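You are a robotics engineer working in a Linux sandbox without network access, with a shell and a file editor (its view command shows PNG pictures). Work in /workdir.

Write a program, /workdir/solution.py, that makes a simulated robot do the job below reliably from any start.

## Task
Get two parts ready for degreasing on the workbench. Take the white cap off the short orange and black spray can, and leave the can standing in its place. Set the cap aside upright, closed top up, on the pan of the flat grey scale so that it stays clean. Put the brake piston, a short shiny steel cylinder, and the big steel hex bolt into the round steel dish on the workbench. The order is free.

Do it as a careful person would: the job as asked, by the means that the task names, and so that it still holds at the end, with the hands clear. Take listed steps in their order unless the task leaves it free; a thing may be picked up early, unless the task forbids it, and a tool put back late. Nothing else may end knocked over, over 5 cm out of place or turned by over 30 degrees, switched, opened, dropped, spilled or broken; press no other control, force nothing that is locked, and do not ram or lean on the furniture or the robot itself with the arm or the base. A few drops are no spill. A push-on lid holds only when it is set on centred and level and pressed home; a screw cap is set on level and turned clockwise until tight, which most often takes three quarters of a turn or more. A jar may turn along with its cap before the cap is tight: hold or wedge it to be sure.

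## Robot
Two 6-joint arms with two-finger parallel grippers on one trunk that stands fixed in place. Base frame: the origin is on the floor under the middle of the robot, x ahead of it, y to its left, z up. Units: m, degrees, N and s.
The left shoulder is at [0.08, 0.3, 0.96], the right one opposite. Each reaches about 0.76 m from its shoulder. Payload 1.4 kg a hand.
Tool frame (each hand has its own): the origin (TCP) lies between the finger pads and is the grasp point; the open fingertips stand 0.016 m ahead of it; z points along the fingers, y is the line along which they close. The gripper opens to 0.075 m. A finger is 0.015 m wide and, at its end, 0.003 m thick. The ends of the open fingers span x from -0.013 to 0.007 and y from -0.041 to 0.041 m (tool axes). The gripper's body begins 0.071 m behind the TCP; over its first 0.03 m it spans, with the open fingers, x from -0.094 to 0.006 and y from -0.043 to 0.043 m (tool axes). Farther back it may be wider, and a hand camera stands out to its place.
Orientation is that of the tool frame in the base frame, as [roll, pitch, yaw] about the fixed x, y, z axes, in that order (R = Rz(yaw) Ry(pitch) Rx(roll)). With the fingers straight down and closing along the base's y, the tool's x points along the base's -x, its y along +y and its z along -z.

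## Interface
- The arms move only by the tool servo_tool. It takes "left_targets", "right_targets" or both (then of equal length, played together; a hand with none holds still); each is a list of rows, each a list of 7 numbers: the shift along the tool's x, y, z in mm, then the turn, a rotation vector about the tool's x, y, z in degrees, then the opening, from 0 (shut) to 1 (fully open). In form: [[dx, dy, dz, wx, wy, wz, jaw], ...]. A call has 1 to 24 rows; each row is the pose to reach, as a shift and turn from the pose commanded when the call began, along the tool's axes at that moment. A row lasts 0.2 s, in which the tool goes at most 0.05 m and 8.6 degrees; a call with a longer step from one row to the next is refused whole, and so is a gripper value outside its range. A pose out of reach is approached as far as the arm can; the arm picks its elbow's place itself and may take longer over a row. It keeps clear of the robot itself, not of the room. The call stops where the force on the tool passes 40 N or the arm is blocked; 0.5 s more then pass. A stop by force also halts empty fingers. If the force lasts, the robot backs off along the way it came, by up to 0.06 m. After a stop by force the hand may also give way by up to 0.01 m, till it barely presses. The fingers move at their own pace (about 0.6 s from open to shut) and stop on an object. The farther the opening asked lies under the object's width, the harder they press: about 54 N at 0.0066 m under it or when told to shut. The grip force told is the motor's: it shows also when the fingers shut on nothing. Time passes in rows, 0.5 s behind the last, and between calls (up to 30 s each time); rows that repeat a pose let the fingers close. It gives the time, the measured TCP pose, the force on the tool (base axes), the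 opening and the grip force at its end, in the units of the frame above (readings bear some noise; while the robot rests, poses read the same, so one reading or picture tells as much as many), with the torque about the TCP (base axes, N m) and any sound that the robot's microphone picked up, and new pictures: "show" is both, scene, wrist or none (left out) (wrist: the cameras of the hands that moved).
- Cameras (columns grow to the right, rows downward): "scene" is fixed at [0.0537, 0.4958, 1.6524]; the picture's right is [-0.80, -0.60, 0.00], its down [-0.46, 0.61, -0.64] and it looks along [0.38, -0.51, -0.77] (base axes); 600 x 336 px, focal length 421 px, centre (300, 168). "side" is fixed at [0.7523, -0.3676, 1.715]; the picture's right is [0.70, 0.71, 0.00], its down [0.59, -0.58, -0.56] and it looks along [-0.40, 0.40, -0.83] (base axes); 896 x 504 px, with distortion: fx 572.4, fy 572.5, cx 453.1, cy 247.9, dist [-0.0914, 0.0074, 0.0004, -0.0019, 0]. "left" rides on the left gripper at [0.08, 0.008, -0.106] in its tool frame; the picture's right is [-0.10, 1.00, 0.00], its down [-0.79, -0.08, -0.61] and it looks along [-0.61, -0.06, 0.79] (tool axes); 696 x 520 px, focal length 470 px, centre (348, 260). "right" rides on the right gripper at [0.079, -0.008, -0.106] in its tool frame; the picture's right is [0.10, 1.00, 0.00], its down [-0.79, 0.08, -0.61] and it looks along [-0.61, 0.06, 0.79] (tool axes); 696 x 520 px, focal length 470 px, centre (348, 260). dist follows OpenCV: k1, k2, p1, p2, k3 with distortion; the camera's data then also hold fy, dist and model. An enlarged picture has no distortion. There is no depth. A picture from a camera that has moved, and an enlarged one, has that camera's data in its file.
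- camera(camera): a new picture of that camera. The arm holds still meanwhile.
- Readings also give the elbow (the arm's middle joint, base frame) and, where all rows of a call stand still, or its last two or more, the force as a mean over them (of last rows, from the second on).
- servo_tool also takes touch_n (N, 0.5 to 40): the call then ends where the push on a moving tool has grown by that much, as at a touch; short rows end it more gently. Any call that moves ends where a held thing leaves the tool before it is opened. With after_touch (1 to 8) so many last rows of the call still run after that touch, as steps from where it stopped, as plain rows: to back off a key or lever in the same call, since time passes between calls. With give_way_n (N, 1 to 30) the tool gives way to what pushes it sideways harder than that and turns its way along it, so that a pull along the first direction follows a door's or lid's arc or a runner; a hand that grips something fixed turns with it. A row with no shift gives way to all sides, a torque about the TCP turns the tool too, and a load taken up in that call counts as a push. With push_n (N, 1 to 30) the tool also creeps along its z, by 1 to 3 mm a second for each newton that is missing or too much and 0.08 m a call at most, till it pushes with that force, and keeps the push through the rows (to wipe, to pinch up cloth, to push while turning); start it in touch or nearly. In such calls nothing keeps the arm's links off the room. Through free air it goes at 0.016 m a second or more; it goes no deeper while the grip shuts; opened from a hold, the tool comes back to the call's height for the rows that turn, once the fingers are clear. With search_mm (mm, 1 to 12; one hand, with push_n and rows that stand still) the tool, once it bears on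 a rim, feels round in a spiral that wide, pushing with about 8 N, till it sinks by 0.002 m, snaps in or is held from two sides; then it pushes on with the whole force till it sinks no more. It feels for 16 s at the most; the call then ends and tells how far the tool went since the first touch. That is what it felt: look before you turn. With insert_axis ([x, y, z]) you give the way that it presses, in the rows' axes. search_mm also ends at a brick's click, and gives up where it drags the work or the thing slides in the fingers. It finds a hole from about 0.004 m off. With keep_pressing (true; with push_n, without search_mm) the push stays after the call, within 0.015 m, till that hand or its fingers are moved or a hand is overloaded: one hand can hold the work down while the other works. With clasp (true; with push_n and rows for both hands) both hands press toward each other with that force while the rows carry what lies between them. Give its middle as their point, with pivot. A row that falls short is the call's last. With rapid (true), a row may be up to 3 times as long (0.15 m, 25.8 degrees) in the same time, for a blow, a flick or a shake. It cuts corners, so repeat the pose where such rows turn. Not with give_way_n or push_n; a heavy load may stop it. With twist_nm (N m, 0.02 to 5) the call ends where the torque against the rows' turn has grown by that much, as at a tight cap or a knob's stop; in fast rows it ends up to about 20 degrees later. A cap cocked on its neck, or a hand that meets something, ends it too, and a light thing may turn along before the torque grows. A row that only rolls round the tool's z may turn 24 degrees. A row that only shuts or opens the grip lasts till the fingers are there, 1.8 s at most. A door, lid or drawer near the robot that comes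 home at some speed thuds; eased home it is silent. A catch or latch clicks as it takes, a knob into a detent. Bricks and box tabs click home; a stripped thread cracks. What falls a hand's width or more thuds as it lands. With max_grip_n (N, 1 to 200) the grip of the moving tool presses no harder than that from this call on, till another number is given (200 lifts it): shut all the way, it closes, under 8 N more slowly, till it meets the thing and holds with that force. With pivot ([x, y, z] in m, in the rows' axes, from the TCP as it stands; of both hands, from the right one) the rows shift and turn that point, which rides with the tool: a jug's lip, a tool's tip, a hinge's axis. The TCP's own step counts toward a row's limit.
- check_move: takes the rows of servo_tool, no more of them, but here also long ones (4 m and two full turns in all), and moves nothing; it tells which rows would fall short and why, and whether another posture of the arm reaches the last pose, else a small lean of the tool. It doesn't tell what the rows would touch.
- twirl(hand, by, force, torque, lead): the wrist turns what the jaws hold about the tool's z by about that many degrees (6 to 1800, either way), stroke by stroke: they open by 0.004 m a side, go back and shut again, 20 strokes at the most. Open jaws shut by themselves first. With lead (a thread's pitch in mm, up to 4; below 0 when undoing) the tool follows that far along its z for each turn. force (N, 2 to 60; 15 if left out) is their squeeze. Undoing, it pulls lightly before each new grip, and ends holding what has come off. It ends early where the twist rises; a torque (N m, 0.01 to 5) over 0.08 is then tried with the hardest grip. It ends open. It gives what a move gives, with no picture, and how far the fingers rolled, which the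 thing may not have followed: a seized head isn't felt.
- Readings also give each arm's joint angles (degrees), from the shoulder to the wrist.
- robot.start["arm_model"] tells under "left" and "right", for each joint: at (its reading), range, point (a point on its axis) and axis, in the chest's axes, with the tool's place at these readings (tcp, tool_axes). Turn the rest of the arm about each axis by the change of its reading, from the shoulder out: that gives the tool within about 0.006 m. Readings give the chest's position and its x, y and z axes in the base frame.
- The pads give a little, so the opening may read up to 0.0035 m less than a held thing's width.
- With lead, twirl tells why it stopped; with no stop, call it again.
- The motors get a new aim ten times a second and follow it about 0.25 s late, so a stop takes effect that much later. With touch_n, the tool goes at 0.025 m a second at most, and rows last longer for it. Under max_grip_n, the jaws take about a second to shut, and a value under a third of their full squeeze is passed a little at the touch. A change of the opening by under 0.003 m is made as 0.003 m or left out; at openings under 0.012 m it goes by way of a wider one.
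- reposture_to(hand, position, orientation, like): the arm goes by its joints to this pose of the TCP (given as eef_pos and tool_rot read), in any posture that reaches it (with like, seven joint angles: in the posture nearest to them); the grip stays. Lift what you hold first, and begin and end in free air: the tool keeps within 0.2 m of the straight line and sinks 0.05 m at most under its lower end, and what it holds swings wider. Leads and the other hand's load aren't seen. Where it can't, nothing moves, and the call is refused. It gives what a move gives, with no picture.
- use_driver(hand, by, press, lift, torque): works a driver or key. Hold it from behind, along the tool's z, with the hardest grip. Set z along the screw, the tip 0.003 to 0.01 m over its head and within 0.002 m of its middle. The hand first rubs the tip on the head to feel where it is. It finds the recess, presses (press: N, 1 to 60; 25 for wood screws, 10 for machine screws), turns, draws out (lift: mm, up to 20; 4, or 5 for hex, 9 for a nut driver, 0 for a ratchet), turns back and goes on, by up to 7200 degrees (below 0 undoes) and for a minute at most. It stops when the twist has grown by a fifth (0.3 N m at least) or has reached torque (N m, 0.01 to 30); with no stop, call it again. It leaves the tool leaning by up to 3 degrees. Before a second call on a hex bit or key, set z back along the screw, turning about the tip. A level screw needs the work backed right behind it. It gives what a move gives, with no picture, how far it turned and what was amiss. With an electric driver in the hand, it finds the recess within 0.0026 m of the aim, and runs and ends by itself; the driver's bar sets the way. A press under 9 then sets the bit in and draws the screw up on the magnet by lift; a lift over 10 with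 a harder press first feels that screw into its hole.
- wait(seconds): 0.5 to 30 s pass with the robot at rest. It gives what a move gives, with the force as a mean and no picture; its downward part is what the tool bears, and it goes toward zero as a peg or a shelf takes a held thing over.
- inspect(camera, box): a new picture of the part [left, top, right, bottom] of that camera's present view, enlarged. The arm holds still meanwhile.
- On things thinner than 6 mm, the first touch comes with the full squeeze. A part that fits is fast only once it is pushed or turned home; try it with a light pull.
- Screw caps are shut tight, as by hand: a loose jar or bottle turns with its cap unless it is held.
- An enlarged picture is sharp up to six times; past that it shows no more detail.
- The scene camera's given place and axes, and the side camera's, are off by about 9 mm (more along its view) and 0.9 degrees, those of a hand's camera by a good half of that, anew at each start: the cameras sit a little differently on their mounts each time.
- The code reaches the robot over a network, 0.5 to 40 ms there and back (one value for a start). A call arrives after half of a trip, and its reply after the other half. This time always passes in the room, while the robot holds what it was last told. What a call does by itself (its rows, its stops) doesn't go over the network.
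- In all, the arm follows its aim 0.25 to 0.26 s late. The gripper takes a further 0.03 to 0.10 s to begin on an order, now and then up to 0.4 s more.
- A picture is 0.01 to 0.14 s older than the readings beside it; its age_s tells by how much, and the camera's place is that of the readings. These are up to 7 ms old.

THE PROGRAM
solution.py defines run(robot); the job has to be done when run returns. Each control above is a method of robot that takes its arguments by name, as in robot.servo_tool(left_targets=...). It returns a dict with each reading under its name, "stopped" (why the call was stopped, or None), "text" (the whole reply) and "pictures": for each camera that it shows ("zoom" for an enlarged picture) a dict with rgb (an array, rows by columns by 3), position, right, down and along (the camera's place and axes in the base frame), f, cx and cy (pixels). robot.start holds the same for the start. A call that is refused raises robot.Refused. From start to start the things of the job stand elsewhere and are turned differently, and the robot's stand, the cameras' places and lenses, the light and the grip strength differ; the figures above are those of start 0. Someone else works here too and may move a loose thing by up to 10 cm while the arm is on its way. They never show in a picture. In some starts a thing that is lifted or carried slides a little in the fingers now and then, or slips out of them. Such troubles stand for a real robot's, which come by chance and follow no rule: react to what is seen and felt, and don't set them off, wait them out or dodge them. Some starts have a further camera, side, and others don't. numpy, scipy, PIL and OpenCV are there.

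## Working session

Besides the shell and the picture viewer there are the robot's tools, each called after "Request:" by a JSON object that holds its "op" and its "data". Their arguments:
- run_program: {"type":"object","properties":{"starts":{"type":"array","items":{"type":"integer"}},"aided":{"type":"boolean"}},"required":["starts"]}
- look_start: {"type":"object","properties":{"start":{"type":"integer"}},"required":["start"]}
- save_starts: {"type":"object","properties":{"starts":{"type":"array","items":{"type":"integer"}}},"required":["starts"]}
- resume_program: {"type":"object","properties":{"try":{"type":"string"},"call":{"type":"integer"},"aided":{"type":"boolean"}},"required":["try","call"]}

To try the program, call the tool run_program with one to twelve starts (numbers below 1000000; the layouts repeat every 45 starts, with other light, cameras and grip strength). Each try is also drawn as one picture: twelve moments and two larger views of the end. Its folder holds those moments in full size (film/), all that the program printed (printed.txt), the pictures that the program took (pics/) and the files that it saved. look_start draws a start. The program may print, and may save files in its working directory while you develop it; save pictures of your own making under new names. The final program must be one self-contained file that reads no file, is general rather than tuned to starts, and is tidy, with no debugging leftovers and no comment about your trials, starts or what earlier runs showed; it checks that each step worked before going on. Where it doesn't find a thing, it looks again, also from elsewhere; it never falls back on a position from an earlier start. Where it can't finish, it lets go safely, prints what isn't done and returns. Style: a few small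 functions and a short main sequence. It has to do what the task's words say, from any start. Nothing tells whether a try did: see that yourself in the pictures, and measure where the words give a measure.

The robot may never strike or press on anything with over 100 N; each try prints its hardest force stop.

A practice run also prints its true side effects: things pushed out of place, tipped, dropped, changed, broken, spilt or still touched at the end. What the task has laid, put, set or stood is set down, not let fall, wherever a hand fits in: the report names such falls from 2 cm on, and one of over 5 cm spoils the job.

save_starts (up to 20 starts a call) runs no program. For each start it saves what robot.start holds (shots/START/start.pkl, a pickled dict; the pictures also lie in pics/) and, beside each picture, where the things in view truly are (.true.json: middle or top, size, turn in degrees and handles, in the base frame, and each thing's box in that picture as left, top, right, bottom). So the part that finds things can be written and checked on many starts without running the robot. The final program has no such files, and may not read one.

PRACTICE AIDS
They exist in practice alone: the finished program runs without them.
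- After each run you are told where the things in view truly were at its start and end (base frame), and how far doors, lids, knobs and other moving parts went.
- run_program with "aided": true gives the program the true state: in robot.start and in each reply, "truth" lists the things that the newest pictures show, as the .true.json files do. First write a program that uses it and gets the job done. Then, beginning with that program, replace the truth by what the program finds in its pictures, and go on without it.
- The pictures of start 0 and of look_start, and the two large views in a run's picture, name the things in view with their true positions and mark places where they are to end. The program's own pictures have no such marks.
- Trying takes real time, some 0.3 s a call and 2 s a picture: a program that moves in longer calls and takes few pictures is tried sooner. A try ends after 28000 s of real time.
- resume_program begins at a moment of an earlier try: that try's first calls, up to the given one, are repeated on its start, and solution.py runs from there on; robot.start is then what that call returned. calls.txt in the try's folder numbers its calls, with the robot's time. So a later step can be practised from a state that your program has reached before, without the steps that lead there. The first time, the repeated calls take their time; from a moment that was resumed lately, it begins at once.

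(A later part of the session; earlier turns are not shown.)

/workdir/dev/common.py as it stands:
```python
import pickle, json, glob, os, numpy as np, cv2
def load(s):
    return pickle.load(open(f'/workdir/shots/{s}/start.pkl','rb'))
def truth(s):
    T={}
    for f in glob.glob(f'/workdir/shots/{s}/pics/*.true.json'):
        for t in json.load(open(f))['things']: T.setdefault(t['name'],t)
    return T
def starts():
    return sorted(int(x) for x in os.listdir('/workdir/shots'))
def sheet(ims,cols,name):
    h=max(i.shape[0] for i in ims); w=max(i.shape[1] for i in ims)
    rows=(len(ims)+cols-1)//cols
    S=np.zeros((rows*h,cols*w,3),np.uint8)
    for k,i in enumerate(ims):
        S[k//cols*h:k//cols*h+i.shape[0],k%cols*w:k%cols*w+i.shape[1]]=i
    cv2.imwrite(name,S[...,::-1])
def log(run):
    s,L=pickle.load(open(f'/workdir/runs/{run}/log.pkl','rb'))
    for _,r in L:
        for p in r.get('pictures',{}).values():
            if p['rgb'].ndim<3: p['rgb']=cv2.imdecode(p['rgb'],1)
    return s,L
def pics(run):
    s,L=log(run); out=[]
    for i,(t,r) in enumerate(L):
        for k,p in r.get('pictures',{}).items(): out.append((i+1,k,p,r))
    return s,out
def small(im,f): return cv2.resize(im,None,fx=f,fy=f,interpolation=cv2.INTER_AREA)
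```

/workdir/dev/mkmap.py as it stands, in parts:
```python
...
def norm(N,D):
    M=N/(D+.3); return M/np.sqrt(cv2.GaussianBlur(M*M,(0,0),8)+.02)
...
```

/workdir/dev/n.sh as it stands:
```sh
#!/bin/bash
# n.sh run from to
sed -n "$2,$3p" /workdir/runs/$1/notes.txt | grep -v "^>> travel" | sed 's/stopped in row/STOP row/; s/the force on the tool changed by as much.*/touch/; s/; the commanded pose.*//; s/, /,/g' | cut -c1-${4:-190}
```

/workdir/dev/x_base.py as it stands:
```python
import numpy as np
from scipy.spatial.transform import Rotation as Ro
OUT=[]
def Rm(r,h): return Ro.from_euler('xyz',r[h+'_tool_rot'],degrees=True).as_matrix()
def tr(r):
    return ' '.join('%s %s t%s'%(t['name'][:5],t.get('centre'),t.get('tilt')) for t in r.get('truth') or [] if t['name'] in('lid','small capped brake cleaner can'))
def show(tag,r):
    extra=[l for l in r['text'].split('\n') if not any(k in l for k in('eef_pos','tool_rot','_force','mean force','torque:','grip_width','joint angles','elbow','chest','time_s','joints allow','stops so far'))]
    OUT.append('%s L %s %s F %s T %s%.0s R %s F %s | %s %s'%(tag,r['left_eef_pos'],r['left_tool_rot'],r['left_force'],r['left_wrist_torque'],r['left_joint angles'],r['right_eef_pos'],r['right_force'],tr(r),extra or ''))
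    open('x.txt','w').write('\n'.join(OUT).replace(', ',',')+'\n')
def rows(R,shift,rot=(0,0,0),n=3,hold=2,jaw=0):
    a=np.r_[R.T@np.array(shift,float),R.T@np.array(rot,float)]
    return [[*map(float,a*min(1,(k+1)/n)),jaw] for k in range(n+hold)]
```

```bash
cd /workdir/dev; cat x_base.py - > ../solution.py <<'EOF'
def run(robot):
    r=robot.start; L=Rm(r,'left'); R=Rm(r,'right'); show('0',r)
    r=robot.servo_tool(right_targets=rows(R,[0,0,-30])); show('r',r)
    for k in range(5):
        try:
            r=robot.servo_tool(left_targets=[[0,0,0,0,0,0,0]]*8,push_n=22,insert_axis=[float(v) for v in L.T@[0,0,1]]); show(k,r)
        except robot.Refused as e:
            print(e); break
        if r['stopped'] or 'pop' in r['text']: break
EOF
```

```text
(no output)
```

Request:
{"op": "resume_program", "data": {"try": "015_start1", "call": 137, "aided": true}}

```text
start 1: the program ran to its end; ended at 210 s after 3 calls; force stops 0; side effects: lubricant can is still touched; lubricant can/cap is still touched; picture: runs/018_start1/film.png
truly, at the start (base frame, m): small capped brake cleaner can middle [0.601, -0.002, 0.931], turned -83.0 degrees; lid middle [0.601, -0.002, 1.003], turned -83.0 degrees; scale pan top [0.52, 0.2, 0.883], turned -90.0 degrees; brake piston middle [0.401, -0.083, 0.865], turned -83.0 degrees; steel parts dish middle [0.46, -0.225, 0.871], turned -90.0 degrees; M10 hex bolt middle [0.663, -0.135, 0.858], turned -124.0 degrees; scale tare key middle [0.42, 0.147, 0.879], slid to -0.0 (shut 0.0, open 0.002); parts scale middle [0.495, 0.2, 0.866], turned -90.0 degrees; sponge middle [0.68, -0.355, 0.866]; brake cleaner can middle [0.67, 0.215, 0.996], turned -90.0 degrees; left workbench drawer middle [0.675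, 0.239, 0.724], slid to 0.0 (shut 0.0, open 0.685); middle workbench drawer middle [0.675, -0.2, 0.724], slid to 0.0 (shut 0.0, open 0.685); copper paste tin middle [0.675, 0.11, 0.863], turned -90.0 degrees
truly, at the end (base frame, m): small capped brake cleaner can middle [0.598, 0.008, 0.932], turned -82.0 degrees; lid middle [0.6, -0.001, 1.114], turned -85.0 degrees; scale pan top [0.52, 0.2, 0.883], turned -90.0 degrees; brake piston middle [0.435, -0.201, 0.879], turned -154.0 degrees; steel parts dish middle [0.46, -0.225, 0.871], turned -90.0 degrees; M10 hex bolt middle [0.661, -0.132, 0.858], turned -128.0 degrees; copper paste tin middle [0.675, 0.11, 0.863], turned -90.0 degrees; spanner middle [0.73, -0.03, 0.854], turned -90.0 degrees; brake cleaner can middle [0.67, 0.215, 0.996], turned -90.0 degrees; parts scale middle [0.495, 0.2, 0.866], turned -90.0 degrees; bench can spray button middle [0.67, 0.215, 1.153], slid to -0.0 (shut 0.0, open 0.003); scale tare key middle [0.42, 0.147, 0.879], slid to -0.0 (shut 0.0, open 0.002); motorcycle battery middle [0.84, 0.02, 0.921], turned -90.0 degrees; radiator cap middle [0.785, 0.18, 0.856], turned -90.0 degrees; bronze bush middle [0.87, 0.2, 0.89], slid to 0.0 (shut 0.0, open 0.026); suspension rocker middle [0.87, 0.2, 0.864], turned -90.0 degrees
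truly, parts that move: scale tare key slides from 0 (shut) to 2 (open) mm: -0 at the start, -0 to -0 on the way, -0 at the end; left workbench drawer slides from 0 (shut) to 685 (open) mm: 0 at the start, 0 to 0 on the way, 0 at the end; middle workbench drawer slides from 0 (shut) to 685 (open) mm: 0 at the start, 0 to 0 on the way, 0 at the end; bench can spray button slides from 0 (shut) to 3 (open) mm: -0 at the start, -0 to -0 on the way, -0 at the end; bronze bush slides from 0 (shut) to 26 (open) mm: 0 at the start, 0 to 0 on the way, 0 at the end
```

```bash
cd /workdir; cat $(ls -d runs/* | tail -1)/x.txt; cd dev; cat x_base.py - > ../solution.py <<'EOF'
def run(robot):
    r=robot.start; L=Rm(r,'left'); R=Rm(r,'right'); show('0',r)
    for k in range(8):
        r=robot.servo_tool(left_targets=rows(L,[0,0,-20])); show(k,r)
        if r['stopped'] or 'pop' in r['text']: break
EOF
```

```text
0 L [0.6011,-0.0054,1.0158] [-179.6,68.9,119.7] F [4.3,-1.8,0.0] T [-0.03,-0.02,0.01] R [0.586,-0.006,0.9587] F [-5.8,-1.2,1.5] | small [0.601,-0.002,0.931] t0 lid [0.601,-0.002,1.003] t0 
r L [0.6016,-0.0048,1.0157] [-179.8,68.9,119.7] F [3.9,-1.6,0.5] T [-0.05,-0.08,0.07] R [0.5864,-0.0041,0.9564] F [-2.4,-0.5,8.0] | small [0.602,0.0,0.931] t0 lid [0.601,0.0,1.003] t0 
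0 L [0.5979,0.0046,1.0178] [-176.4,62.7,123.6] F [-8.4,2.3,-10.4] T [0.01,-0.68,-0.01] R [0.5834,0.0007,0.957] F [-2.3,-0.2,7.5] | small [0.597,0.008,0.932] t1 lid [0.597,0.009,1.004] t1 
1 L [0.5987,-0.0028,1.1258] [177.2,70.1,116.5] F [-11.7,3.8,-6.1] T [0.01,-0.18,0.04] R [0.5846,0.0007,0.9576] F [-2.5,0.4,6.7] | small [0.598,0.008,0.932] t2 lid [0.6,-0.001,1.114] t13 ['heard: pop']
```

Request:
{"op": "resume_program", "data": {"try": "015_start1", "call": 137, "aided": true}}

```text
start 1: the program ran to its end; ended at 215 s after 7 calls; force stops 0; side effects: lubricant can is still touched; lubricant can/cap is still touched; picture: runs/019_start1/film.png
truly, at the start (base frame, m): small capped brake cleaner can middle [0.601, -0.002, 0.931], turned -83.0 degrees; lid middle [0.601, -0.002, 1.003], turned -83.0 degrees; scale pan top [0.52, 0.2, 0.883], turned -90.0 degrees; brake piston middle [0.401, -0.083, 0.865], turned -83.0 degrees; steel parts dish middle [0.46, -0.225, 0.871], turned -90.0 degrees; M10 hex bolt middle [0.663, -0.135, 0.858], turned -124.0 degrees; scale tare key middle [0.42, 0.147, 0.879], slid to -0.0 (shut 0.0, open 0.002); parts scale middle [0.495, 0.2, 0.866], turned -90.0 degrees; sponge middle [0.68, -0.355, 0.866]; brake cleaner can middle [0.67, 0.215, 0.996], turned -90.0 degrees; left workbench drawer middle [0.675, 0.239, 0.724], slid to 0.0 (shut 0.0, open 0.685); middle workbench drawer middle [0.675, -0.2, 0.724], slid to 0.0 (shut 0.0, open 0.685); copper paste tin middle [0.675, 0.11, 0.863], turned -90.0 degrees
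truly, at the end (base frame, m): small capped brake cleaner can middle [0.611, -0.013, 0.932], turned -85.0 degrees; lid middle [0.61, -0.016, 1.004], turned -84.0 degrees; scale pan top [0.52, 0.2, 0.883], turned -90.0 degrees; brake piston middle [0.435, -0.201, 0.879], turned -154.0 degrees; steel parts dish middle [0.46, -0.225, 0.871], turned -90.0 degrees; M10 hex bolt middle [0.661, -0.132, 0.858], turned -128.0 degrees; spanner middle [0.73, -0.03, 0.854], turned -90.0 degrees; copper paste tin middle [0.675, 0.11, 0.863], turned -90.0 degrees; motorcycle battery middle [0.84, 0.02, 0.921], turned -90.0 degrees; brake cleaner can middle [0.67, 0.215, 0.996], turned -90.0 degrees; parts scale middle [0.495, 0.2, 0.866], turned -90.0 degrees; scale tare key middle [0.42, 0.147, 0.879], slid to -0.0 (shut 0.0, open 0.002); radiator cap middle [0.785, 0.18, 0.856], turned -90.0 degrees; bench can spray button middle [0.67, 0.215, 1.153], slid to -0.0 (shut 0.0, open 0.003); front sprocket middle [0.85, -0.22, 0.854], turned -90.0 degrees; wire brush middle [0.775, -0.26, 0.87], turned -90.0 degrees
truly, parts that move: scale tare key slides from 0 (shut) to 2 (open) mm: -0 at the start, -0 to -0 on the way, -0 at the end; left workbench drawer slides from 0 (shut) to 685 (open) mm: 0 at the start, 0 to 0 on the way, 0 at the end; middle workbench drawer slides from 0 (shut) to 685 (open) mm: 0 at the start, 0 to 0 on the way, 0 at the end; bench can spray button slides from 0 (shut) to 3 (open) mm: -0 at the start, -0 to -0 on the way, -0 at the end; bronze bush slides from 0 (shut) to 26 (open) mm: 0 at the start, 0 to 0 on the way, 0 at the end
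```

```bash
cd /workdir; cat $(ls -d runs/* | tail -1)/x.txt
```

```text
0 L [0.6011,-0.0054,1.0158] [-179.6,68.9,119.7] F [4.3,-1.8,0.0] T [-0.03,-0.02,0.01] R [0.586,-0.006,0.9587] F [-5.8,-1.2,1.5] | small [0.601,-0.002,0.931] t0 lid [0.601,-0.002,1.003] t0 
0 L [0.6007,-0.0068,1.0149] [-180.0,70.9,118.8] F [6.1,-2.1,4.0] T [0.03,0.33,-0.04] R [0.586,-0.0061,0.9587] F [-5.1,-1.6,2.2] | small [0.601,-0.002,0.931] t0 lid [0.601,-0.002,1.003] t0 
1 L [0.602,-0.0085,1.0139] [179.0,73.3,117.3] F [5.5,-0.2,5.2] T [-0.08,0.39,-0.06] R [0.5865,-0.007,0.9587] F [-5.1,-1.7,1.1] | small [0.601,-0.003,0.931] t1 lid [0.601,-0.004,1.003] t1 
2 L [0.603,-0.0116,1.0136] [176.7,75.6,114.5] F [4.5,0.7,7.1] T [-0.16,0.56,-0.06] R [0.587,-0.0086,0.9594] F [-5.3,-2.9,0.5] | small [0.602,-0.004,0.932] t1 lid [0.602,-0.006,1.004] t1 
3 L [0.6037,-0.0142,1.0129] [172.8,77.8,110.2] F [0.6,1.9,10.7] T [-0.23,0.75,-0.08] R [0.5878,-0.0097,0.9596] F [-4.0,-2.5,0.4] | small [0.603,-0.006,0.932] t2 lid [0.603,-0.009,1.004] t2 
4 L [0.6038,-0.0163,1.0123] [168.4,79.5,105.7] F [-2.7,3.2,11.7] T [-0.22,0.86,-0.06] R [0.5884,-0.0108,0.9599] F [-3.7,-3.2,0.9] | small [0.603,-0.007,0.932] t3 lid [0.603,-0.01,1.004] t3 
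5 L [0.6057,-0.0211,1.0117] [156.5,81.5,93.0] F [-5.4,3.5,14.5] T [-0.27,0.93,-0.06] R [0.59,-0.0131,0.9605] F [-3.7,-4.1,1.6] | small [0.605,-0.009,0.933] t4 lid [0.605,-0.015,1.005] t4 
6 L [0.6118,-0.0238,1.0126] [126.6,81.9,62.8] F [-1.6,0.9,-0.1] T [-0.19,0.07,-0.06] R [0.596,-0.0175,0.9605] F [0.6,0.7,-0.2] | small [0.611,-0.013,0.932] t2 lid [0.61,-0.016,1.004] t2 ['stopped in row 5 (left hand): the arm was blocked; the commanded pose is now the measured one']
```

```bash
cd /workdir/dev; cat x_base.py - > ../solution.py <<'EOF'
def run(robot):
    r=robot.start; L=Rm(r,'left'); R=Rm(r,'right'); show('0',r)
    for k in range(7):
        r=robot.servo_tool(left_targets=[[0,0,0,0,0,0,0]]*4,push_n=22,insert_axis=[float(v) for v in L.T@[0,0,-1]]); show('%d %s'%(k,r['time_s']),r)
        if r['stopped'] or 'pop' in r['text']: break
EOF
```

```text
(no output)
```

Request:
{"op": "resume_program", "data": {"try": "015_start1", "call": 137}}

```text
start 1: the program ran to its end; ended at 214 s after 7 calls; force stops 0; side effects: lubricant can is still touched; lubricant can/cap is still touched; picture: runs/020_start1/film.png
truly, at the start (base frame, m): small capped brake cleaner can middle [0.601, -0.002, 0.931], turned -83.0 degrees; lid middle [0.601, -0.002, 1.003], turned -83.0 degrees; scale pan top [0.52, 0.2, 0.883], turned -90.0 degrees; brake piston middle [0.401, -0.083, 0.865], turned -83.0 degrees; steel parts dish middle [0.46, -0.225, 0.871], turned -90.0 degrees; M10 hex bolt middle [0.663, -0.135, 0.858], turned -124.0 degrees; scale tare key middle [0.42, 0.147, 0.879], slid to -0.0 (shut 0.0, open 0.002); parts scale middle [0.495, 0.2, 0.866], turned -90.0 degrees; sponge middle [0.68, -0.355, 0.866]; brake cleaner can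 middle [0.67, 0.215, 0.996], turned -90.0 degrees; left workbench drawer middle [0.675, 0.239, 0.724], slid to 0.0 (shut 0.0, open 0.685); middle workbench drawer middle [0.675, -0.2, 0.724], slid to 0.0 (shut 0.0, open 0.685); copper paste tin middle [0.675, 0.11, 0.863], turned -90.0 degrees
truly, at the end (base frame, m): small capped brake cleaner can middle [0.607, -0.012, 0.934], turned -83.0 degrees; lid middle [0.607, -0.02, 1.005], turned -81.0 degrees; scale pan top [0.52, 0.2, 0.883], turned -90.0 degrees; brake piston middle [0.435, -0.201, 0.879], turned -154.0 degrees; steel parts dish middle [0.46, -0.225, 0.871], turned -90.0 degrees; M10 hex bolt middle [0.661, -0.132, 0.858], turned -128.0 degrees; spanner middle [0.73, -0.03, 0.854], turned -90.0 degrees; copper paste tin middle [0.675, 0.11, 0.863], turned -90.0 degrees; motorcycle battery middle [0.84, 0.02, 0.921], turned -90.0 degrees; brake cleaner can middle [0.67, 0.215, 0.996], turned -90.0 degrees; parts scale middle [0.495, 0.2, 0.866], turned -90.0 degrees; scale tare key middle [0.42, 0.147, 0.879], slid to -0.0 (shut 0.0, open 0.002); radiator cap middle [0.785, 0.18, 0.856], turned -90.0 degrees; bench can spray button middle [0.67, 0.215, 1.153], slid to -0.0 (shut 0.0, open 0.003); front sprocket middle [0.85, -0.22, 0.854], turned -90.0 degrees; wire brush middle [0.775, -0.26, 0.87], turned -90.0 degrees
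truly, parts that move: scale tare key slides from 0 (shut) to 2 (open) mm: -0 at the start, -0 to -0 on the way, -0 at the end; left workbench drawer slides from 0 (shut) to 685 (open) mm: 0 at the start, 0 to 0 on the way, 0 at the end; middle workbench drawer slides from 0 (shut) to 685 (open) mm: 0 at the start, 0 to 0 on the way, 0 at the end; bench can spray button slides from 0 (shut) to 3 (open) mm: -0 at the start, -0 to -0 on the way, -0 at the end; bronze bush slides from 0 (shut) to 26 (open) mm: 0 at the start, 0 to 0 on the way, 0 at the end
```

```bash
cd /workdir; cat $(ls -d runs/* | tail -1)/x.txt
```

```text
0 L [0.6011,-0.0054,1.0158] [-179.6,68.9,119.7] F [4.3,-1.8,0.0] T [-0.03,-0.02,0.01] R [0.586,-0.006,0.9587] F [-5.8,-1.2,1.5] |  
0 205.2 L [0.6013,-0.0076,1.0147] [179.9,71.3,118.6] F [6.7,-1.9,5.3] T [0.07,0.32,0.04] R [0.5863,-0.0064,0.9587] F [-5.0,-1.4,2.1] |  
1 206.5 L [0.6024,-0.0101,1.0138] [177.8,74.3,116.0] F [4.8,0.2,6.2] T [-0.1,0.4,-0.02] R [0.5866,-0.0075,0.9592] F [-4.0,-1.6,-0.2] |  
2 207.8 L [0.6035,-0.0134,1.0134] [174.5,76.9,112.2] F [4.8,0.4,9.0] T [-0.17,0.75,0.0] R [0.5874,-0.0096,0.9597] F [-5.3,-3.4,0.0] |  
3 209.1 L [0.604,-0.0159,1.0125] [169.6,79.0,106.9] F [-2.3,2.1,11.6] T [-0.18,0.82,-0.01] R [0.5882,-0.0105,0.9598] F [-4.3,-4.0,2.0] |  
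4 210.5 L [0.605,-0.0197,1.0121] [161.2,80.9,98.0] F [-3.1,3.1,13.3] T [-0.23,0.93,0.01] R [0.5896,-0.0126,0.9604] F [-5.1,-3.4,1.8] |  
5 211.8 L [0.6067,-0.0238,1.0116] [149.7,82.2,86.0] F [-5.2,3.2,15.3] T [-0.29,1.01,0.1] R [0.5908,-0.0148,0.9609] F [-4.3,-4.9,2.5] |  
6 213.6 L [0.607,-0.0263,1.0175] [135.1,83.7,70.9] F [-2.1,1.1,0.3] T [0.02,0.1,0.01] R [0.5916,-0.0173,0.962] F [0.7,0.0,0.5] |  ['stopped in row 4 (left hand): the arm was blocked (hand on the other arm); the commanded pose is now the measured one']
```

```bash
cd /workdir/dev; cat x_base.py - > ../solution.py <<'EOF'
def run(robot):
    r=robot.start; L=Rm(r,'left'); R=Rm(r,'right'); show('0',r)
    r=robot.servo_tool(left_targets=rows(L,[0,0,36]),right_targets=rows(R,[0,0,-30])); show('r',r)
    fwd=L[:,2]*[1,1,0]; fwd/=np.linalg.norm(fwd); side=np.cross([0,0,1],fwd)
    for nm,ax in (('yaw',np.array([0,0,1.])),('roll',fwd),('pitch',side)):
        for a in (15,-30,15):
            r=robot.servo_tool(left_targets=rows(L,[0,0,0],a*ax,n=5,hold=1)); show(nm+str(a),r); L=L@Ro.from_rotvec(L.T@ax*a,degrees=True).as_matrix()
            if r['stopped'] or 'pop' in r['text']: return
EOF
```

```text
(no output)
```

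Request:
{"op": "resume_program", "data": {"try": "015_start1", "call": 137, "aided": true}}

```text
start 1: the program ran to its end; ended at 207 s after 2 calls; force stops 0; side effects: lubricant can is still touched; lubricant can/cap is still touched; picture: runs/021_start1/film.png
truly, at the start (base frame, m): small capped brake cleaner can middle [0.601, -0.002, 0.931], turned -83.0 degrees; lid middle [0.601, -0.002, 1.003], turned -83.0 degrees; scale pan top [0.52, 0.2, 0.883], turned -90.0 degrees; brake piston middle [0.401, -0.083, 0.865], turned -83.0 degrees; steel parts dish middle [0.46, -0.225, 0.871], turned -90.0 degrees; M10 hex bolt middle [0.663, -0.135, 0.858], turned -124.0 degrees; scale tare key middle [0.42, 0.147, 0.879], slid to -0.0 (shut 0.0, open 0.002); parts scale middle [0.495, 0.2, 0.866], turned -90.0 degrees; sponge middle [0.68, -0.355, 0.866]; brake cleaner can middle [0.67, 0.215, 0.996], turned -90.0 degrees; left workbench drawer middle [0.675, 0.239, 0.724], slid to 0.0 (shut 0.0, open 0.685); middle workbench drawer middle [0.675, -0.2, 0.724], slid to 0.0 (shut 0.0, open 0.685); copper paste tin middle [0.675, 0.11, 0.863], turned -90.0 degrees
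truly, at the end (base frame, m): small capped brake cleaner can middle [0.596, 0.007, 0.931], turned -81.0 degrees; lid middle [0.598, -0.001, 1.044], turned -70.0 degrees; scale pan top [0.52, 0.2, 0.883], turned -90.0 degrees; brake piston middle [0.435, -0.201, 0.879], turned -154.0 degrees; steel parts dish middle [0.46, -0.225, 0.871], turned -90.0 degrees; M10 hex bolt middle [0.661, -0.132, 0.858], turned -128.0 degrees; copper paste tin middle [0.675, 0.11, 0.863], turned -90.0 degrees; spanner middle [0.73, -0.03, 0.854], turned -90.0 degrees; brake cleaner can middle [0.67, 0.215, 0.996], turned -90.0 degrees; parts scale middle [0.495, 0.2, 0.866], turned -90.0 degrees; scale tare key middle [0.42, 0.147, 0.879], slid to -0.0 (shut 0.0, open 0.002); motorcycle battery middle [0.84, 0.02, 0.921], turned -90.0 degrees; bench can spray button middle [0.67, 0.215, 1.153], slid to -0.0 (shut 0.0, open 0.003); radiator cap middle [0.785, 0.18, 0.856], turned -90.0 degrees; bronze bush middle [0.87, 0.2, 0.89], slid to 0.0 (shut 0.0, open 0.026); suspension rocker middle [0.87, 0.2, 0.864], turned -90.0 degrees
truly, parts that move: scale tare key slides from 0 (shut) to 2 (open) mm: -0 at the start, -0 to -0 on the way, -0 at the end; left workbench drawer slides from 0 (shut) to 685 (open) mm: 0 at the start, 0 to 0 on the way, 0 at the end; middle workbench drawer slides from 0 (shut) to 685 (open) mm: 0 at the start, 0 to 0 on the way, 0 at the end; bench can spray button slides from 0 (shut) to 3 (open) mm: -0 at the start, -0 to -0 on the way, -0 at the end; bronze bush slides from 0 (shut) to 26 (open) mm: 0 at the start, 0 to 0 on the way, 0 at the end
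```

```bash
cd /workdir; cat $(ls -d runs/* | tail -1)/x.txt
```

```text
0 L [0.6011,-0.0054,1.0158] [-179.6,68.9,119.7] F [4.3,-1.8,0.0] T [-0.03,-0.02,0.01] R [0.586,-0.006,0.9587] F [-5.8,-1.2,1.5] | small [0.601,-0.002,0.931] t0 lid [0.601,-0.002,1.003] t0 
r L [0.5987,0.003,1.017] [-178.0,64.2,122.2] F [-6.3,1.6,-8.3] T [-0.03,-0.58,0.03] R [0.5843,0.0006,0.9567] F [-2.1,1.3,7.6] | small [0.598,0.008,0.931] t1 lid [0.598,0.007,1.003] t1 
yaw15 L [0.5989,-0.0044,1.0569] [-179.3,68.9,134.3] F [4.3,-1.9,2.2] T [0.06,-0.04,-0.07] R [0.582,-0.0005,0.9564] F [-1.6,-0.2,6.2] | small [0.596,0.007,0.931] t1 lid [0.598,-0.001,1.044] t5 ['heard: pop']
```

```bash
cd /workdir/dev; cat t_plan.py; cat replay.py | head -40
```

```text
from replay import *
g=module(*sorted(f for f in os.listdir('src') if f[0]<'x')); globals().update({k:v for k,v in g.items() if not k.startswith('__')})
TN={'brake piston':'piston','M10 hex bolt':'bolt','steel parts dish':'dish','scale pan':'scale','lid':'can'}
np.set_printoptions(suppress=True,linewidth=220,precision=2)
LAST=[]; p0=plan
def plan2(m,*r,**k):
    v,l=p0(m,*r,**k); LAST[:]=[v,np.minimum(np.array(m(*v),float),.99)]; return v,l
g['plan']=plan2
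class R: pass
def mk(s):
    r=R(); r.start=load(s); shop=Workshop(r); T=truth(s)
    for a in shop.arms: setp(a,a.polar(*PARK))
    for n,k in TN.items(): c=T[n].get('centre') or T[n]['top']; shop.spots[k]=np.r_[c[:2],BENCH,np.radians(T[n]['yaw'])*(k=='bolt')]
    shop.spots['tall can']=shop.spots['scale']+[.15,.015,0,0]; return shop
def setp(a,p): a.readings[a.name+'_eef_pos']=p[:3,3]; a.readings[a.name+'_tool_rot']=Rotation.from_matrix(p[:3,:3]).as_euler('xyz',degrees=True)
M=lambda:''.join('%d'%(m*10) if m>=0 else '-' for m in LAST[1])
if __name__=='__main__':
  for s in range(int(sys.argv[1]),30,2):
    try: shop=mk(s)
    except KeyError as e: print(s,e); continue
    arm=shop.right; row='%2d'%s
    for name in('piston','bolt'):
        sp=shop.spots[name]; gr=plan_pick(shop,name); v=LAST[0]; row+=f' | {name[0]} {"DRAG " if gr is None else ""}h{v[0]-arm.bearing(sp):.0f} t{v[1]:.0f} {M()}'
        pose,op,_=part_grip(name,sp,*v[:2]); w=.034 if name=='piston' else .01 if op<.05 else .06; del shop.spots[name]; setp(arm,pose)
        if name=='bolt':
            row+=' ends' if w>.04 else ''
            along = pose[:3, 1] if w > 0.04 else np.cross(pose[:3, 1], [0, 0, 1]); arm.take_load(np.c_[place(pose,np.array([[.001,0,.01]])) + np.linspace(-0.026, 0.026, 5)[:, None] * along, np.full(5, 0.009)])
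        else: arm.take_load(np.array([[*pose[:2,3],BENCH+.015,.019]]))
        wh,_=plan2(lambda *wh:dish_margins(shop,name,w,pose[2,3]-BENCH,v[1],*wh),*IN_DISH); row+=f' put {wh[0]:.0f} {wh[1]*1000:.0f},{wh[2]*1000:.0f} {M()}'
        put=in_dish(shop,pose[2,3]-BENCH,v[1],*wh); shop.spots[name]=np.r_[put[:2,3],BENCH+DISH_FLOOR,0]; arm.load=NO_LOAD; setp(arm,arm.polar(*PARK))
    try: plan_pull(shop)
    except Trouble: row+=' NOPULL'
    v=LAST[0]; c=shop.spots['can']; row+=f' | R {v[0]-arm.bearing(c):.0f} t{v[1]:.0f} z{v[2]*1000:.0f} L {v[3]-shop.left.bearing(c):.0f} t{v[4]:.0f} pan {v[5]:.0f} {M()}'
    print(row,flush=True)
import sys,time,pickle,numpy as np
from common import *
def module(*files):
    g={'__name__':'sol','note':lambda *a:None,'time':time}
    exec(compile(''.join(open('/workdir/dev/src/'+f).read() for f in files),'sol','exec'),g); return g
class Replay:
    Refused=Exception
    def __init__(s,run): s.start,s.L=log(run); s.i=0
    def __getattr__(s,name):
        def f(**kw):
            (n,k),r=s.L[s.i]; assert n==name,(n,name,s.i); s.i+=1; return r
        return f
```

```bash
cd /workdir; dev/n.sh 015_start4 66 78 150; echo ...; dev/n.sh 015_start4 224 236 150; for s in 1 2 3 4 5 6 7 8; do echo "== $s" $(grep "^search" runs/015_start$s/notes.txt | tail -12 | grep "cap\|piston\|bolt\|(can" | sed 's/search (//; s/ 1[01] (/ /; s/\])).*//; s/, /,/g' | awk '{printf "%s %.2f %s | ", $1,$2,$3}'); done
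```

```text
      TRUE piston [0.61,-0.003,0.865] yaw -132.0 tilt 0
   #48 79.9 r 4 r [-31.9,1.2,-41.9,0.0,-0.0,-0.0,0.0]  -> (0.5965 -0.0083 0.9111) F (3.0 1.9 -3.7) w 0.0326  
      TRUE piston [0.599,-0.009,0.904] yaw -132.0 tilt 2
refine (can (0.6606 [0.4807,0.1137,0.85,0.0]) moved [0.0,-0.6,0.0,0.0] sight 0.9545) [49 0.1s]
refine (dish (0.761 [0.5297,-0.2698,0.85,0.0]) moved [1.1,-0.6,0.0,0.0] sight 1.0) [50 0.0s]
plan (over_dish [26.0467,0.0254,0.0167] [1.08,2.9,1.01]) [50 1.0s]
minimise (travel [0.0114,0.0268,0.0159,0.0]) [50 0.8s]
   #51 83.1 r 11 r [115.5,-160.0,-142.7,7.6,-2.2,6.6,0.0]  -> (0.5788 -0.0485 0.938) F (0.0 0.2 0.2) w 0.0 STOP row 4 (right hand): the held thing lef
      TRUE piston [0.601,-0.003,0.865] yaw -130.0 tilt 0
!! TROUBLE in travel the right hand was stopped: STOP row 4 (right hand): the held thing left the tool
>> withdraw 
   #52 84.0 l 2 r [0.0,0.0,0.0,0.0,0.0,0.0,1.0]  -> (0.2194 0.3289 1.0382) F (0.1 0.7 -0.3) w 0.075  
...
   #159 246.2 r 2 r [0.0,0.0,0.0,0.0,0.0,0.0,0.0] {'max_grip_n': 200} -> (0.5993 0.0005 0.8741) F (-6.9 -3.7 0.6) w 0.0323  
   #160 247.5 r 4 r [-31.1,1.1,-42.6,0.0,-0.0,-0.0,0.0]  -> (0.5897 -0.0048 0.9013) F (10.0 5.4 -1.9) w 0.0323  
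      TRUE piston [0.591,-0.008,0.891] yaw -130.0 tilt 3
refine (can (0.6259 [0.48,0.1127,0.85,0.0]) moved [-0.4,-0.6,0.0,0.0] sight 0.9091) [161 0.1s]
refine (dish (0.7235 [0.5307,-0.2692,0.85,0.0]) moved [0.2,1.0,0.0,0.0] sight 1.0) [162 0.1s]
plan (over_dish [68.479,0.0122,0.0288] [1.0,1.3,1.04]) [162 1.2s]
minimise (travel [0.0257,0.0192,0.0225,0.0]) [162 1.0s]
   #163 251.5 r 12 r [98.2,-167.3,-132.3,-25.6,-2.1,-29.8,0.0]  -> (0.5757 -0.051 0.9408) F (-9.0 -4.2 -2.4) w 0.0 STOP row 5 (right hand): the held t
      TRUE piston [0.572,0.005,0.865] yaw -133.0 tilt 0
!! TROUBLE in travel the right hand was stopped: STOP row 5 (right hand): the held thing left the tool
>> withdraw 
   #164 252.4 l 2 r [0.0,0.0,0.0,0.0,0.0,0.0,1.0]  -> (0.5077 0.2607 0.9604) F (0.0 -0.2 0.6) w 0.0746  
== 1 cap 0.13 [0.4738,0.2354,0.883,0.0 | cap 0.28 [0.463,0.5265,0.85,0.0 | bolt 0.17 [0.4799,-0.1752,0.864,4.1255 | bolt 0.49 [0.6579,-0.1271,0.85,4.0688 | can 0.16 [0.851,0.2538,0.85,0.0 | cap 0.14 [0.4722,0.2507,0.883,0.0 | cap 0.27 [0.6727,0.1166,0.85,0.0 | bolt 0.15 [0.4761,-0.174,0.864,4.1788 | bolt 0.48 [0.6583,-0.1271,0.85,4.0521 |
== 2 cap 0.32 [0.6762,0.2086,0.85,0.0 | piston 0.12 [0.4925,-0.177,0.864,0.0 | piston 0.79 [0.4224,0.039,0.85,0.0 | bolt 0.12 [0.4611,-0.238,0.864,0.2261 | bolt 0.39 [0.6601,-0.01,0.85,3.9794 | can 0.68 [0.533,0.0125,0.85,0.0 | cap 0.33 [0.5227,0.011,0.98,0.0 | cap 0.81 [0.5002,0.3029,0.883,0.0 | cap 0.36 [0.847,-0.222,0.85,0.0 |
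== 3 piston 0.13 [0.5337,-0.2916,0.864,0.0 | piston 0.75 [0.3955,-0.0467,0.85,0.0 | bolt 0.14 [0.5463,-0.228,0.864,4.4216 | bolt 0.51 [0.646,-0.2117,0.85,4.8738 | can 0.64 [0.5851,-0.0227,0.85,0.0 | cap 0.27 [0.5842,-0.0266,0.98,0.0 | cap 0.81 [0.4876,0.257,0.883,0.0 | cap 0.37 [0.6751,0.1537,0.85,0.0 |
== 4 cap 0.18 [0.4818,0.1149,0.98,0.0 | cap 0.67 [0.5562,0.2535,0.883,0.0 | cap 0.34 [0.7243,0.1581,0.85,0.0 | piston 0.11 [0.5472,-0.2229,0.864,0.0 | piston 0.69 [0.5694,0.0035,0.85,0.0 | can 0.68 [0.4813,0.1141,0.85,0.0 | cap 0.16 [0.481,0.1086,0.98,0.0 | cap 0.62 [0.5553,0.2552,0.883,0.0 | cap 0.33 [0.5125,0.529,0.85,0.0 |
== 5 cap 0.36 [0.6277,0.1574,0.85,0.0 | piston 0.21 [0.4162,-0.2927,0.864,0.0 | piston 0.76 [0.5723,-0.0612,0.85,0.0 | bolt 0.14 [0.4463,-0.3123,0.864,2.0444 | bolt 0.62 [0.4497,-0.117,0.85,3.7132 | can 0.69 [0.4573,0.1002,0.85,0.0 | cap 0.22 [0.4528,0.1021,0.98,0.0 | cap 0.80 [0.475,0.2496,0.883,0.0 | cap 0.39 [0.6319,0.1558,0.85,0.0 |
== 6 cap 0.42 [0.3834,0.4252,0.85,0.0 | piston 0.13 [0.4621,-0.2829,0.864,0.0 | piston 0.75 [0.328,-0.1152,0.85,0.0 | bolt 0.14 [0.4964,-0.2203,0.864,4.511 | bolt 0.47 [0.6211,-0.1295,0.85,1.9083 | can 0.66 [0.4723,0.066,0.85,0.0 | cap 0.21 [0.4725,0.0626,0.98,0.0 | cap 0.81 [0.4457,0.2467,0.883,0.0 | cap 0.41 [0.371,0.407,0.85,0.0 |
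== 7 cap 0.33 [0.7315,0.1623,0.85,0.0 | bolt 0.15 [0.5319,-0.2783,0.864,3.9327 | bolt 0.49 [0.6727,-0.0933,0.85,2.5233 | can 0.74 [0.4731,0.0744,0.85,0.0 | cap 0.24 [0.4736,0.0793,0.98,0.0 | cap 0.71 [0.5756,0.2607,0.883,0.0 | cap 0.32 [0.7327,0.1618,0.85,0.0 | bolt 0.15 [0.4579,-0.2725,0.864,5.226 | bolt 0.48 [0.6791,-0.0898,0.85,2.8127 |
== 8 cap 0.31 [0.6049,-0.4612,0.85,0.0 | piston 0.13 [0.4461,-0.3205,0.864,0.0 | piston 0.72 [0.4883,-0.139,0.85,0.0 | bolt 0.15 [0.4276,-0.3392,0.864,1.1133 | bolt 0.40 [0.6363,-0.1137,0.85,0.3155 | can 0.65 [0.5146,0.0405,0.85,0.0 | cap 0.28 [0.5134,0.0355,0.98,0.0 | cap 0.81 [0.4427,0.2569,0.883,0.0 | cap 0.33 [0.6018,-0.4623,0.85,0.0 |
```

```bash
cd /workdir/dev; cat x_base.py - > ../solution.py <<'EOF'
import cv2
def run(robot):
    r=robot.start; R=Rm(r,'right')
    p=robot.camera(camera='right')['pictures']['right']; cv2.imwrite('grip.png',p['rgb'][...,::-1])
    o=[]
    for k in range(8):
        r=robot.servo_tool(right_targets=rows(R,[0,0,8],n=2,hold=0))
        t=[t for t in r.get('truth') or [] if t['name']=='brake piston']
        o.append('%s %s w %s f %s %s %s'%(r['time_s'],r['right_eef_pos'],r['right_grip_width'],r['right_finger_force'],t and (t[0]['centre'],t[0]['tilt']),r['stopped']))
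        if r['stopped']: break
    open('x.txt','w').write('\n'.join(o)+'\n')
EOF
```

```text
(no output)
```

Request:
{"op": "resume_program", "data": {"try": "014_start1", "call": 45, "aided": true}}

```text
start 1: the program ran to its end; ended at 70 s after 5 calls; force stops 0; side effects: caliper piston was dropped, not set down; brake piston was let fall 6 cm into its place; picture: runs/022_start1/film.png
truly, at the start (base frame, m): small capped brake cleaner can middle [0.601, -0.002, 0.931], turned -83.0 degrees; lid middle [0.601, -0.002, 1.003], turned -83.0 degrees; scale pan top [0.52, 0.2, 0.883], turned -90.0 degrees; brake piston middle [0.401, -0.083, 0.865], turned -83.0 degrees; steel parts dish middle [0.46, -0.225, 0.871], turned -90.0 degrees; M10 hex bolt middle [0.663, -0.135, 0.858], turned -124.0 degrees; scale tare key middle [0.42, 0.147, 0.879], slid to -0.0 (shut 0.0, open 0.002); parts scale middle [0.495, 0.2, 0.866], turned -90.0 degrees; sponge middle [0.68, -0.355, 0.866]; brake cleaner can middle [0.67, 0.215, 0.996], turned -90.0 degrees; left workbench drawer middle [0.675, 0.239, 0.724], slid to 0.0 (shut 0.0, open 0.685); middle workbench drawer middle [0.675, -0.2, 0.724], slid to 0.0 (shut 0.0, open 0.685); copper paste tin middle [0.675, 0.11, 0.863], turned -90.0 degrees
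truly, at the end (base frame, m): small capped brake cleaner can middle [0.601, -0.002, 0.931], turned -83.0 degrees; lid middle [0.601, -0.002, 1.003], turned -83.0 degrees; scale pan top [0.52, 0.2, 0.883], turned -90.0 degrees; brake piston middle [0.395, -0.071, 0.865], turned -83.0 degrees; steel parts dish middle [0.46, -0.225, 0.871], turned -90.0 degrees; M10 hex bolt middle [0.663, -0.135, 0.858], turned -124.0 degrees; scale tare key middle [0.42, 0.147, 0.879], slid to -0.0 (shut 0.0, open 0.002); parts scale middle [0.495, 0.2, 0.866], turned -90.0 degrees; spanner middle [0.73, -0.03, 0.854], turned -90.0 degrees; copper paste tin middle [0.675, 0.11, 0.863], turned -90.0 degrees; sponge middle [0.68, -0.355, 0.866]; brake cleaner can middle [0.67, 0.215, 0.996], turned -90.0 degrees; wire brush middle [0.775, -0.26, 0.87], turned -90.0 degrees
truly, parts that move: scale tare key slides from 0 (shut) to 2 (open) mm: -0 at the start, -0 to -0 on the way, -0 at the end; left workbench drawer slides from 0 (shut) to 685 (open) mm: 0 at the start, 0 to 0 on the way, 0 at the end; middle workbench drawer slides from 0 (shut) to 685 (open) mm: 0 at the start, 0 to 0 on the way, 0 at the end; bench can spray button slides from 0 (shut) to 3 (open) mm: -0 at the start, -0 to -0 on the way, -0 at the end
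```

```bash
cd /workdir; d=$(ls -d runs/* | tail -1); cat $d/x.txt; cp $d/grip.png dev/a.png
```

```text
67.4 [0.3921, -0.0715, 0.922] w 0.032 f 54.0 ([0.394, -0.085, 0.913], 3) None
68.3 [0.3923, -0.0713, 0.9291] w 0.032 f 53.7 ([0.394, -0.084, 0.92], 3) None
69.2 [0.3927, -0.071, 0.9392] w 0.0238 f 0.1 ([0.393, -0.066, 0.875], 26) None
69.5 [0.3928, -0.0711, 0.9391] w 0.0 f 41.8 ([0.395, -0.071, 0.865], 0) stopped in row 1 (right hand): the held thing left the tool; the commanded pose is now the measured one
```

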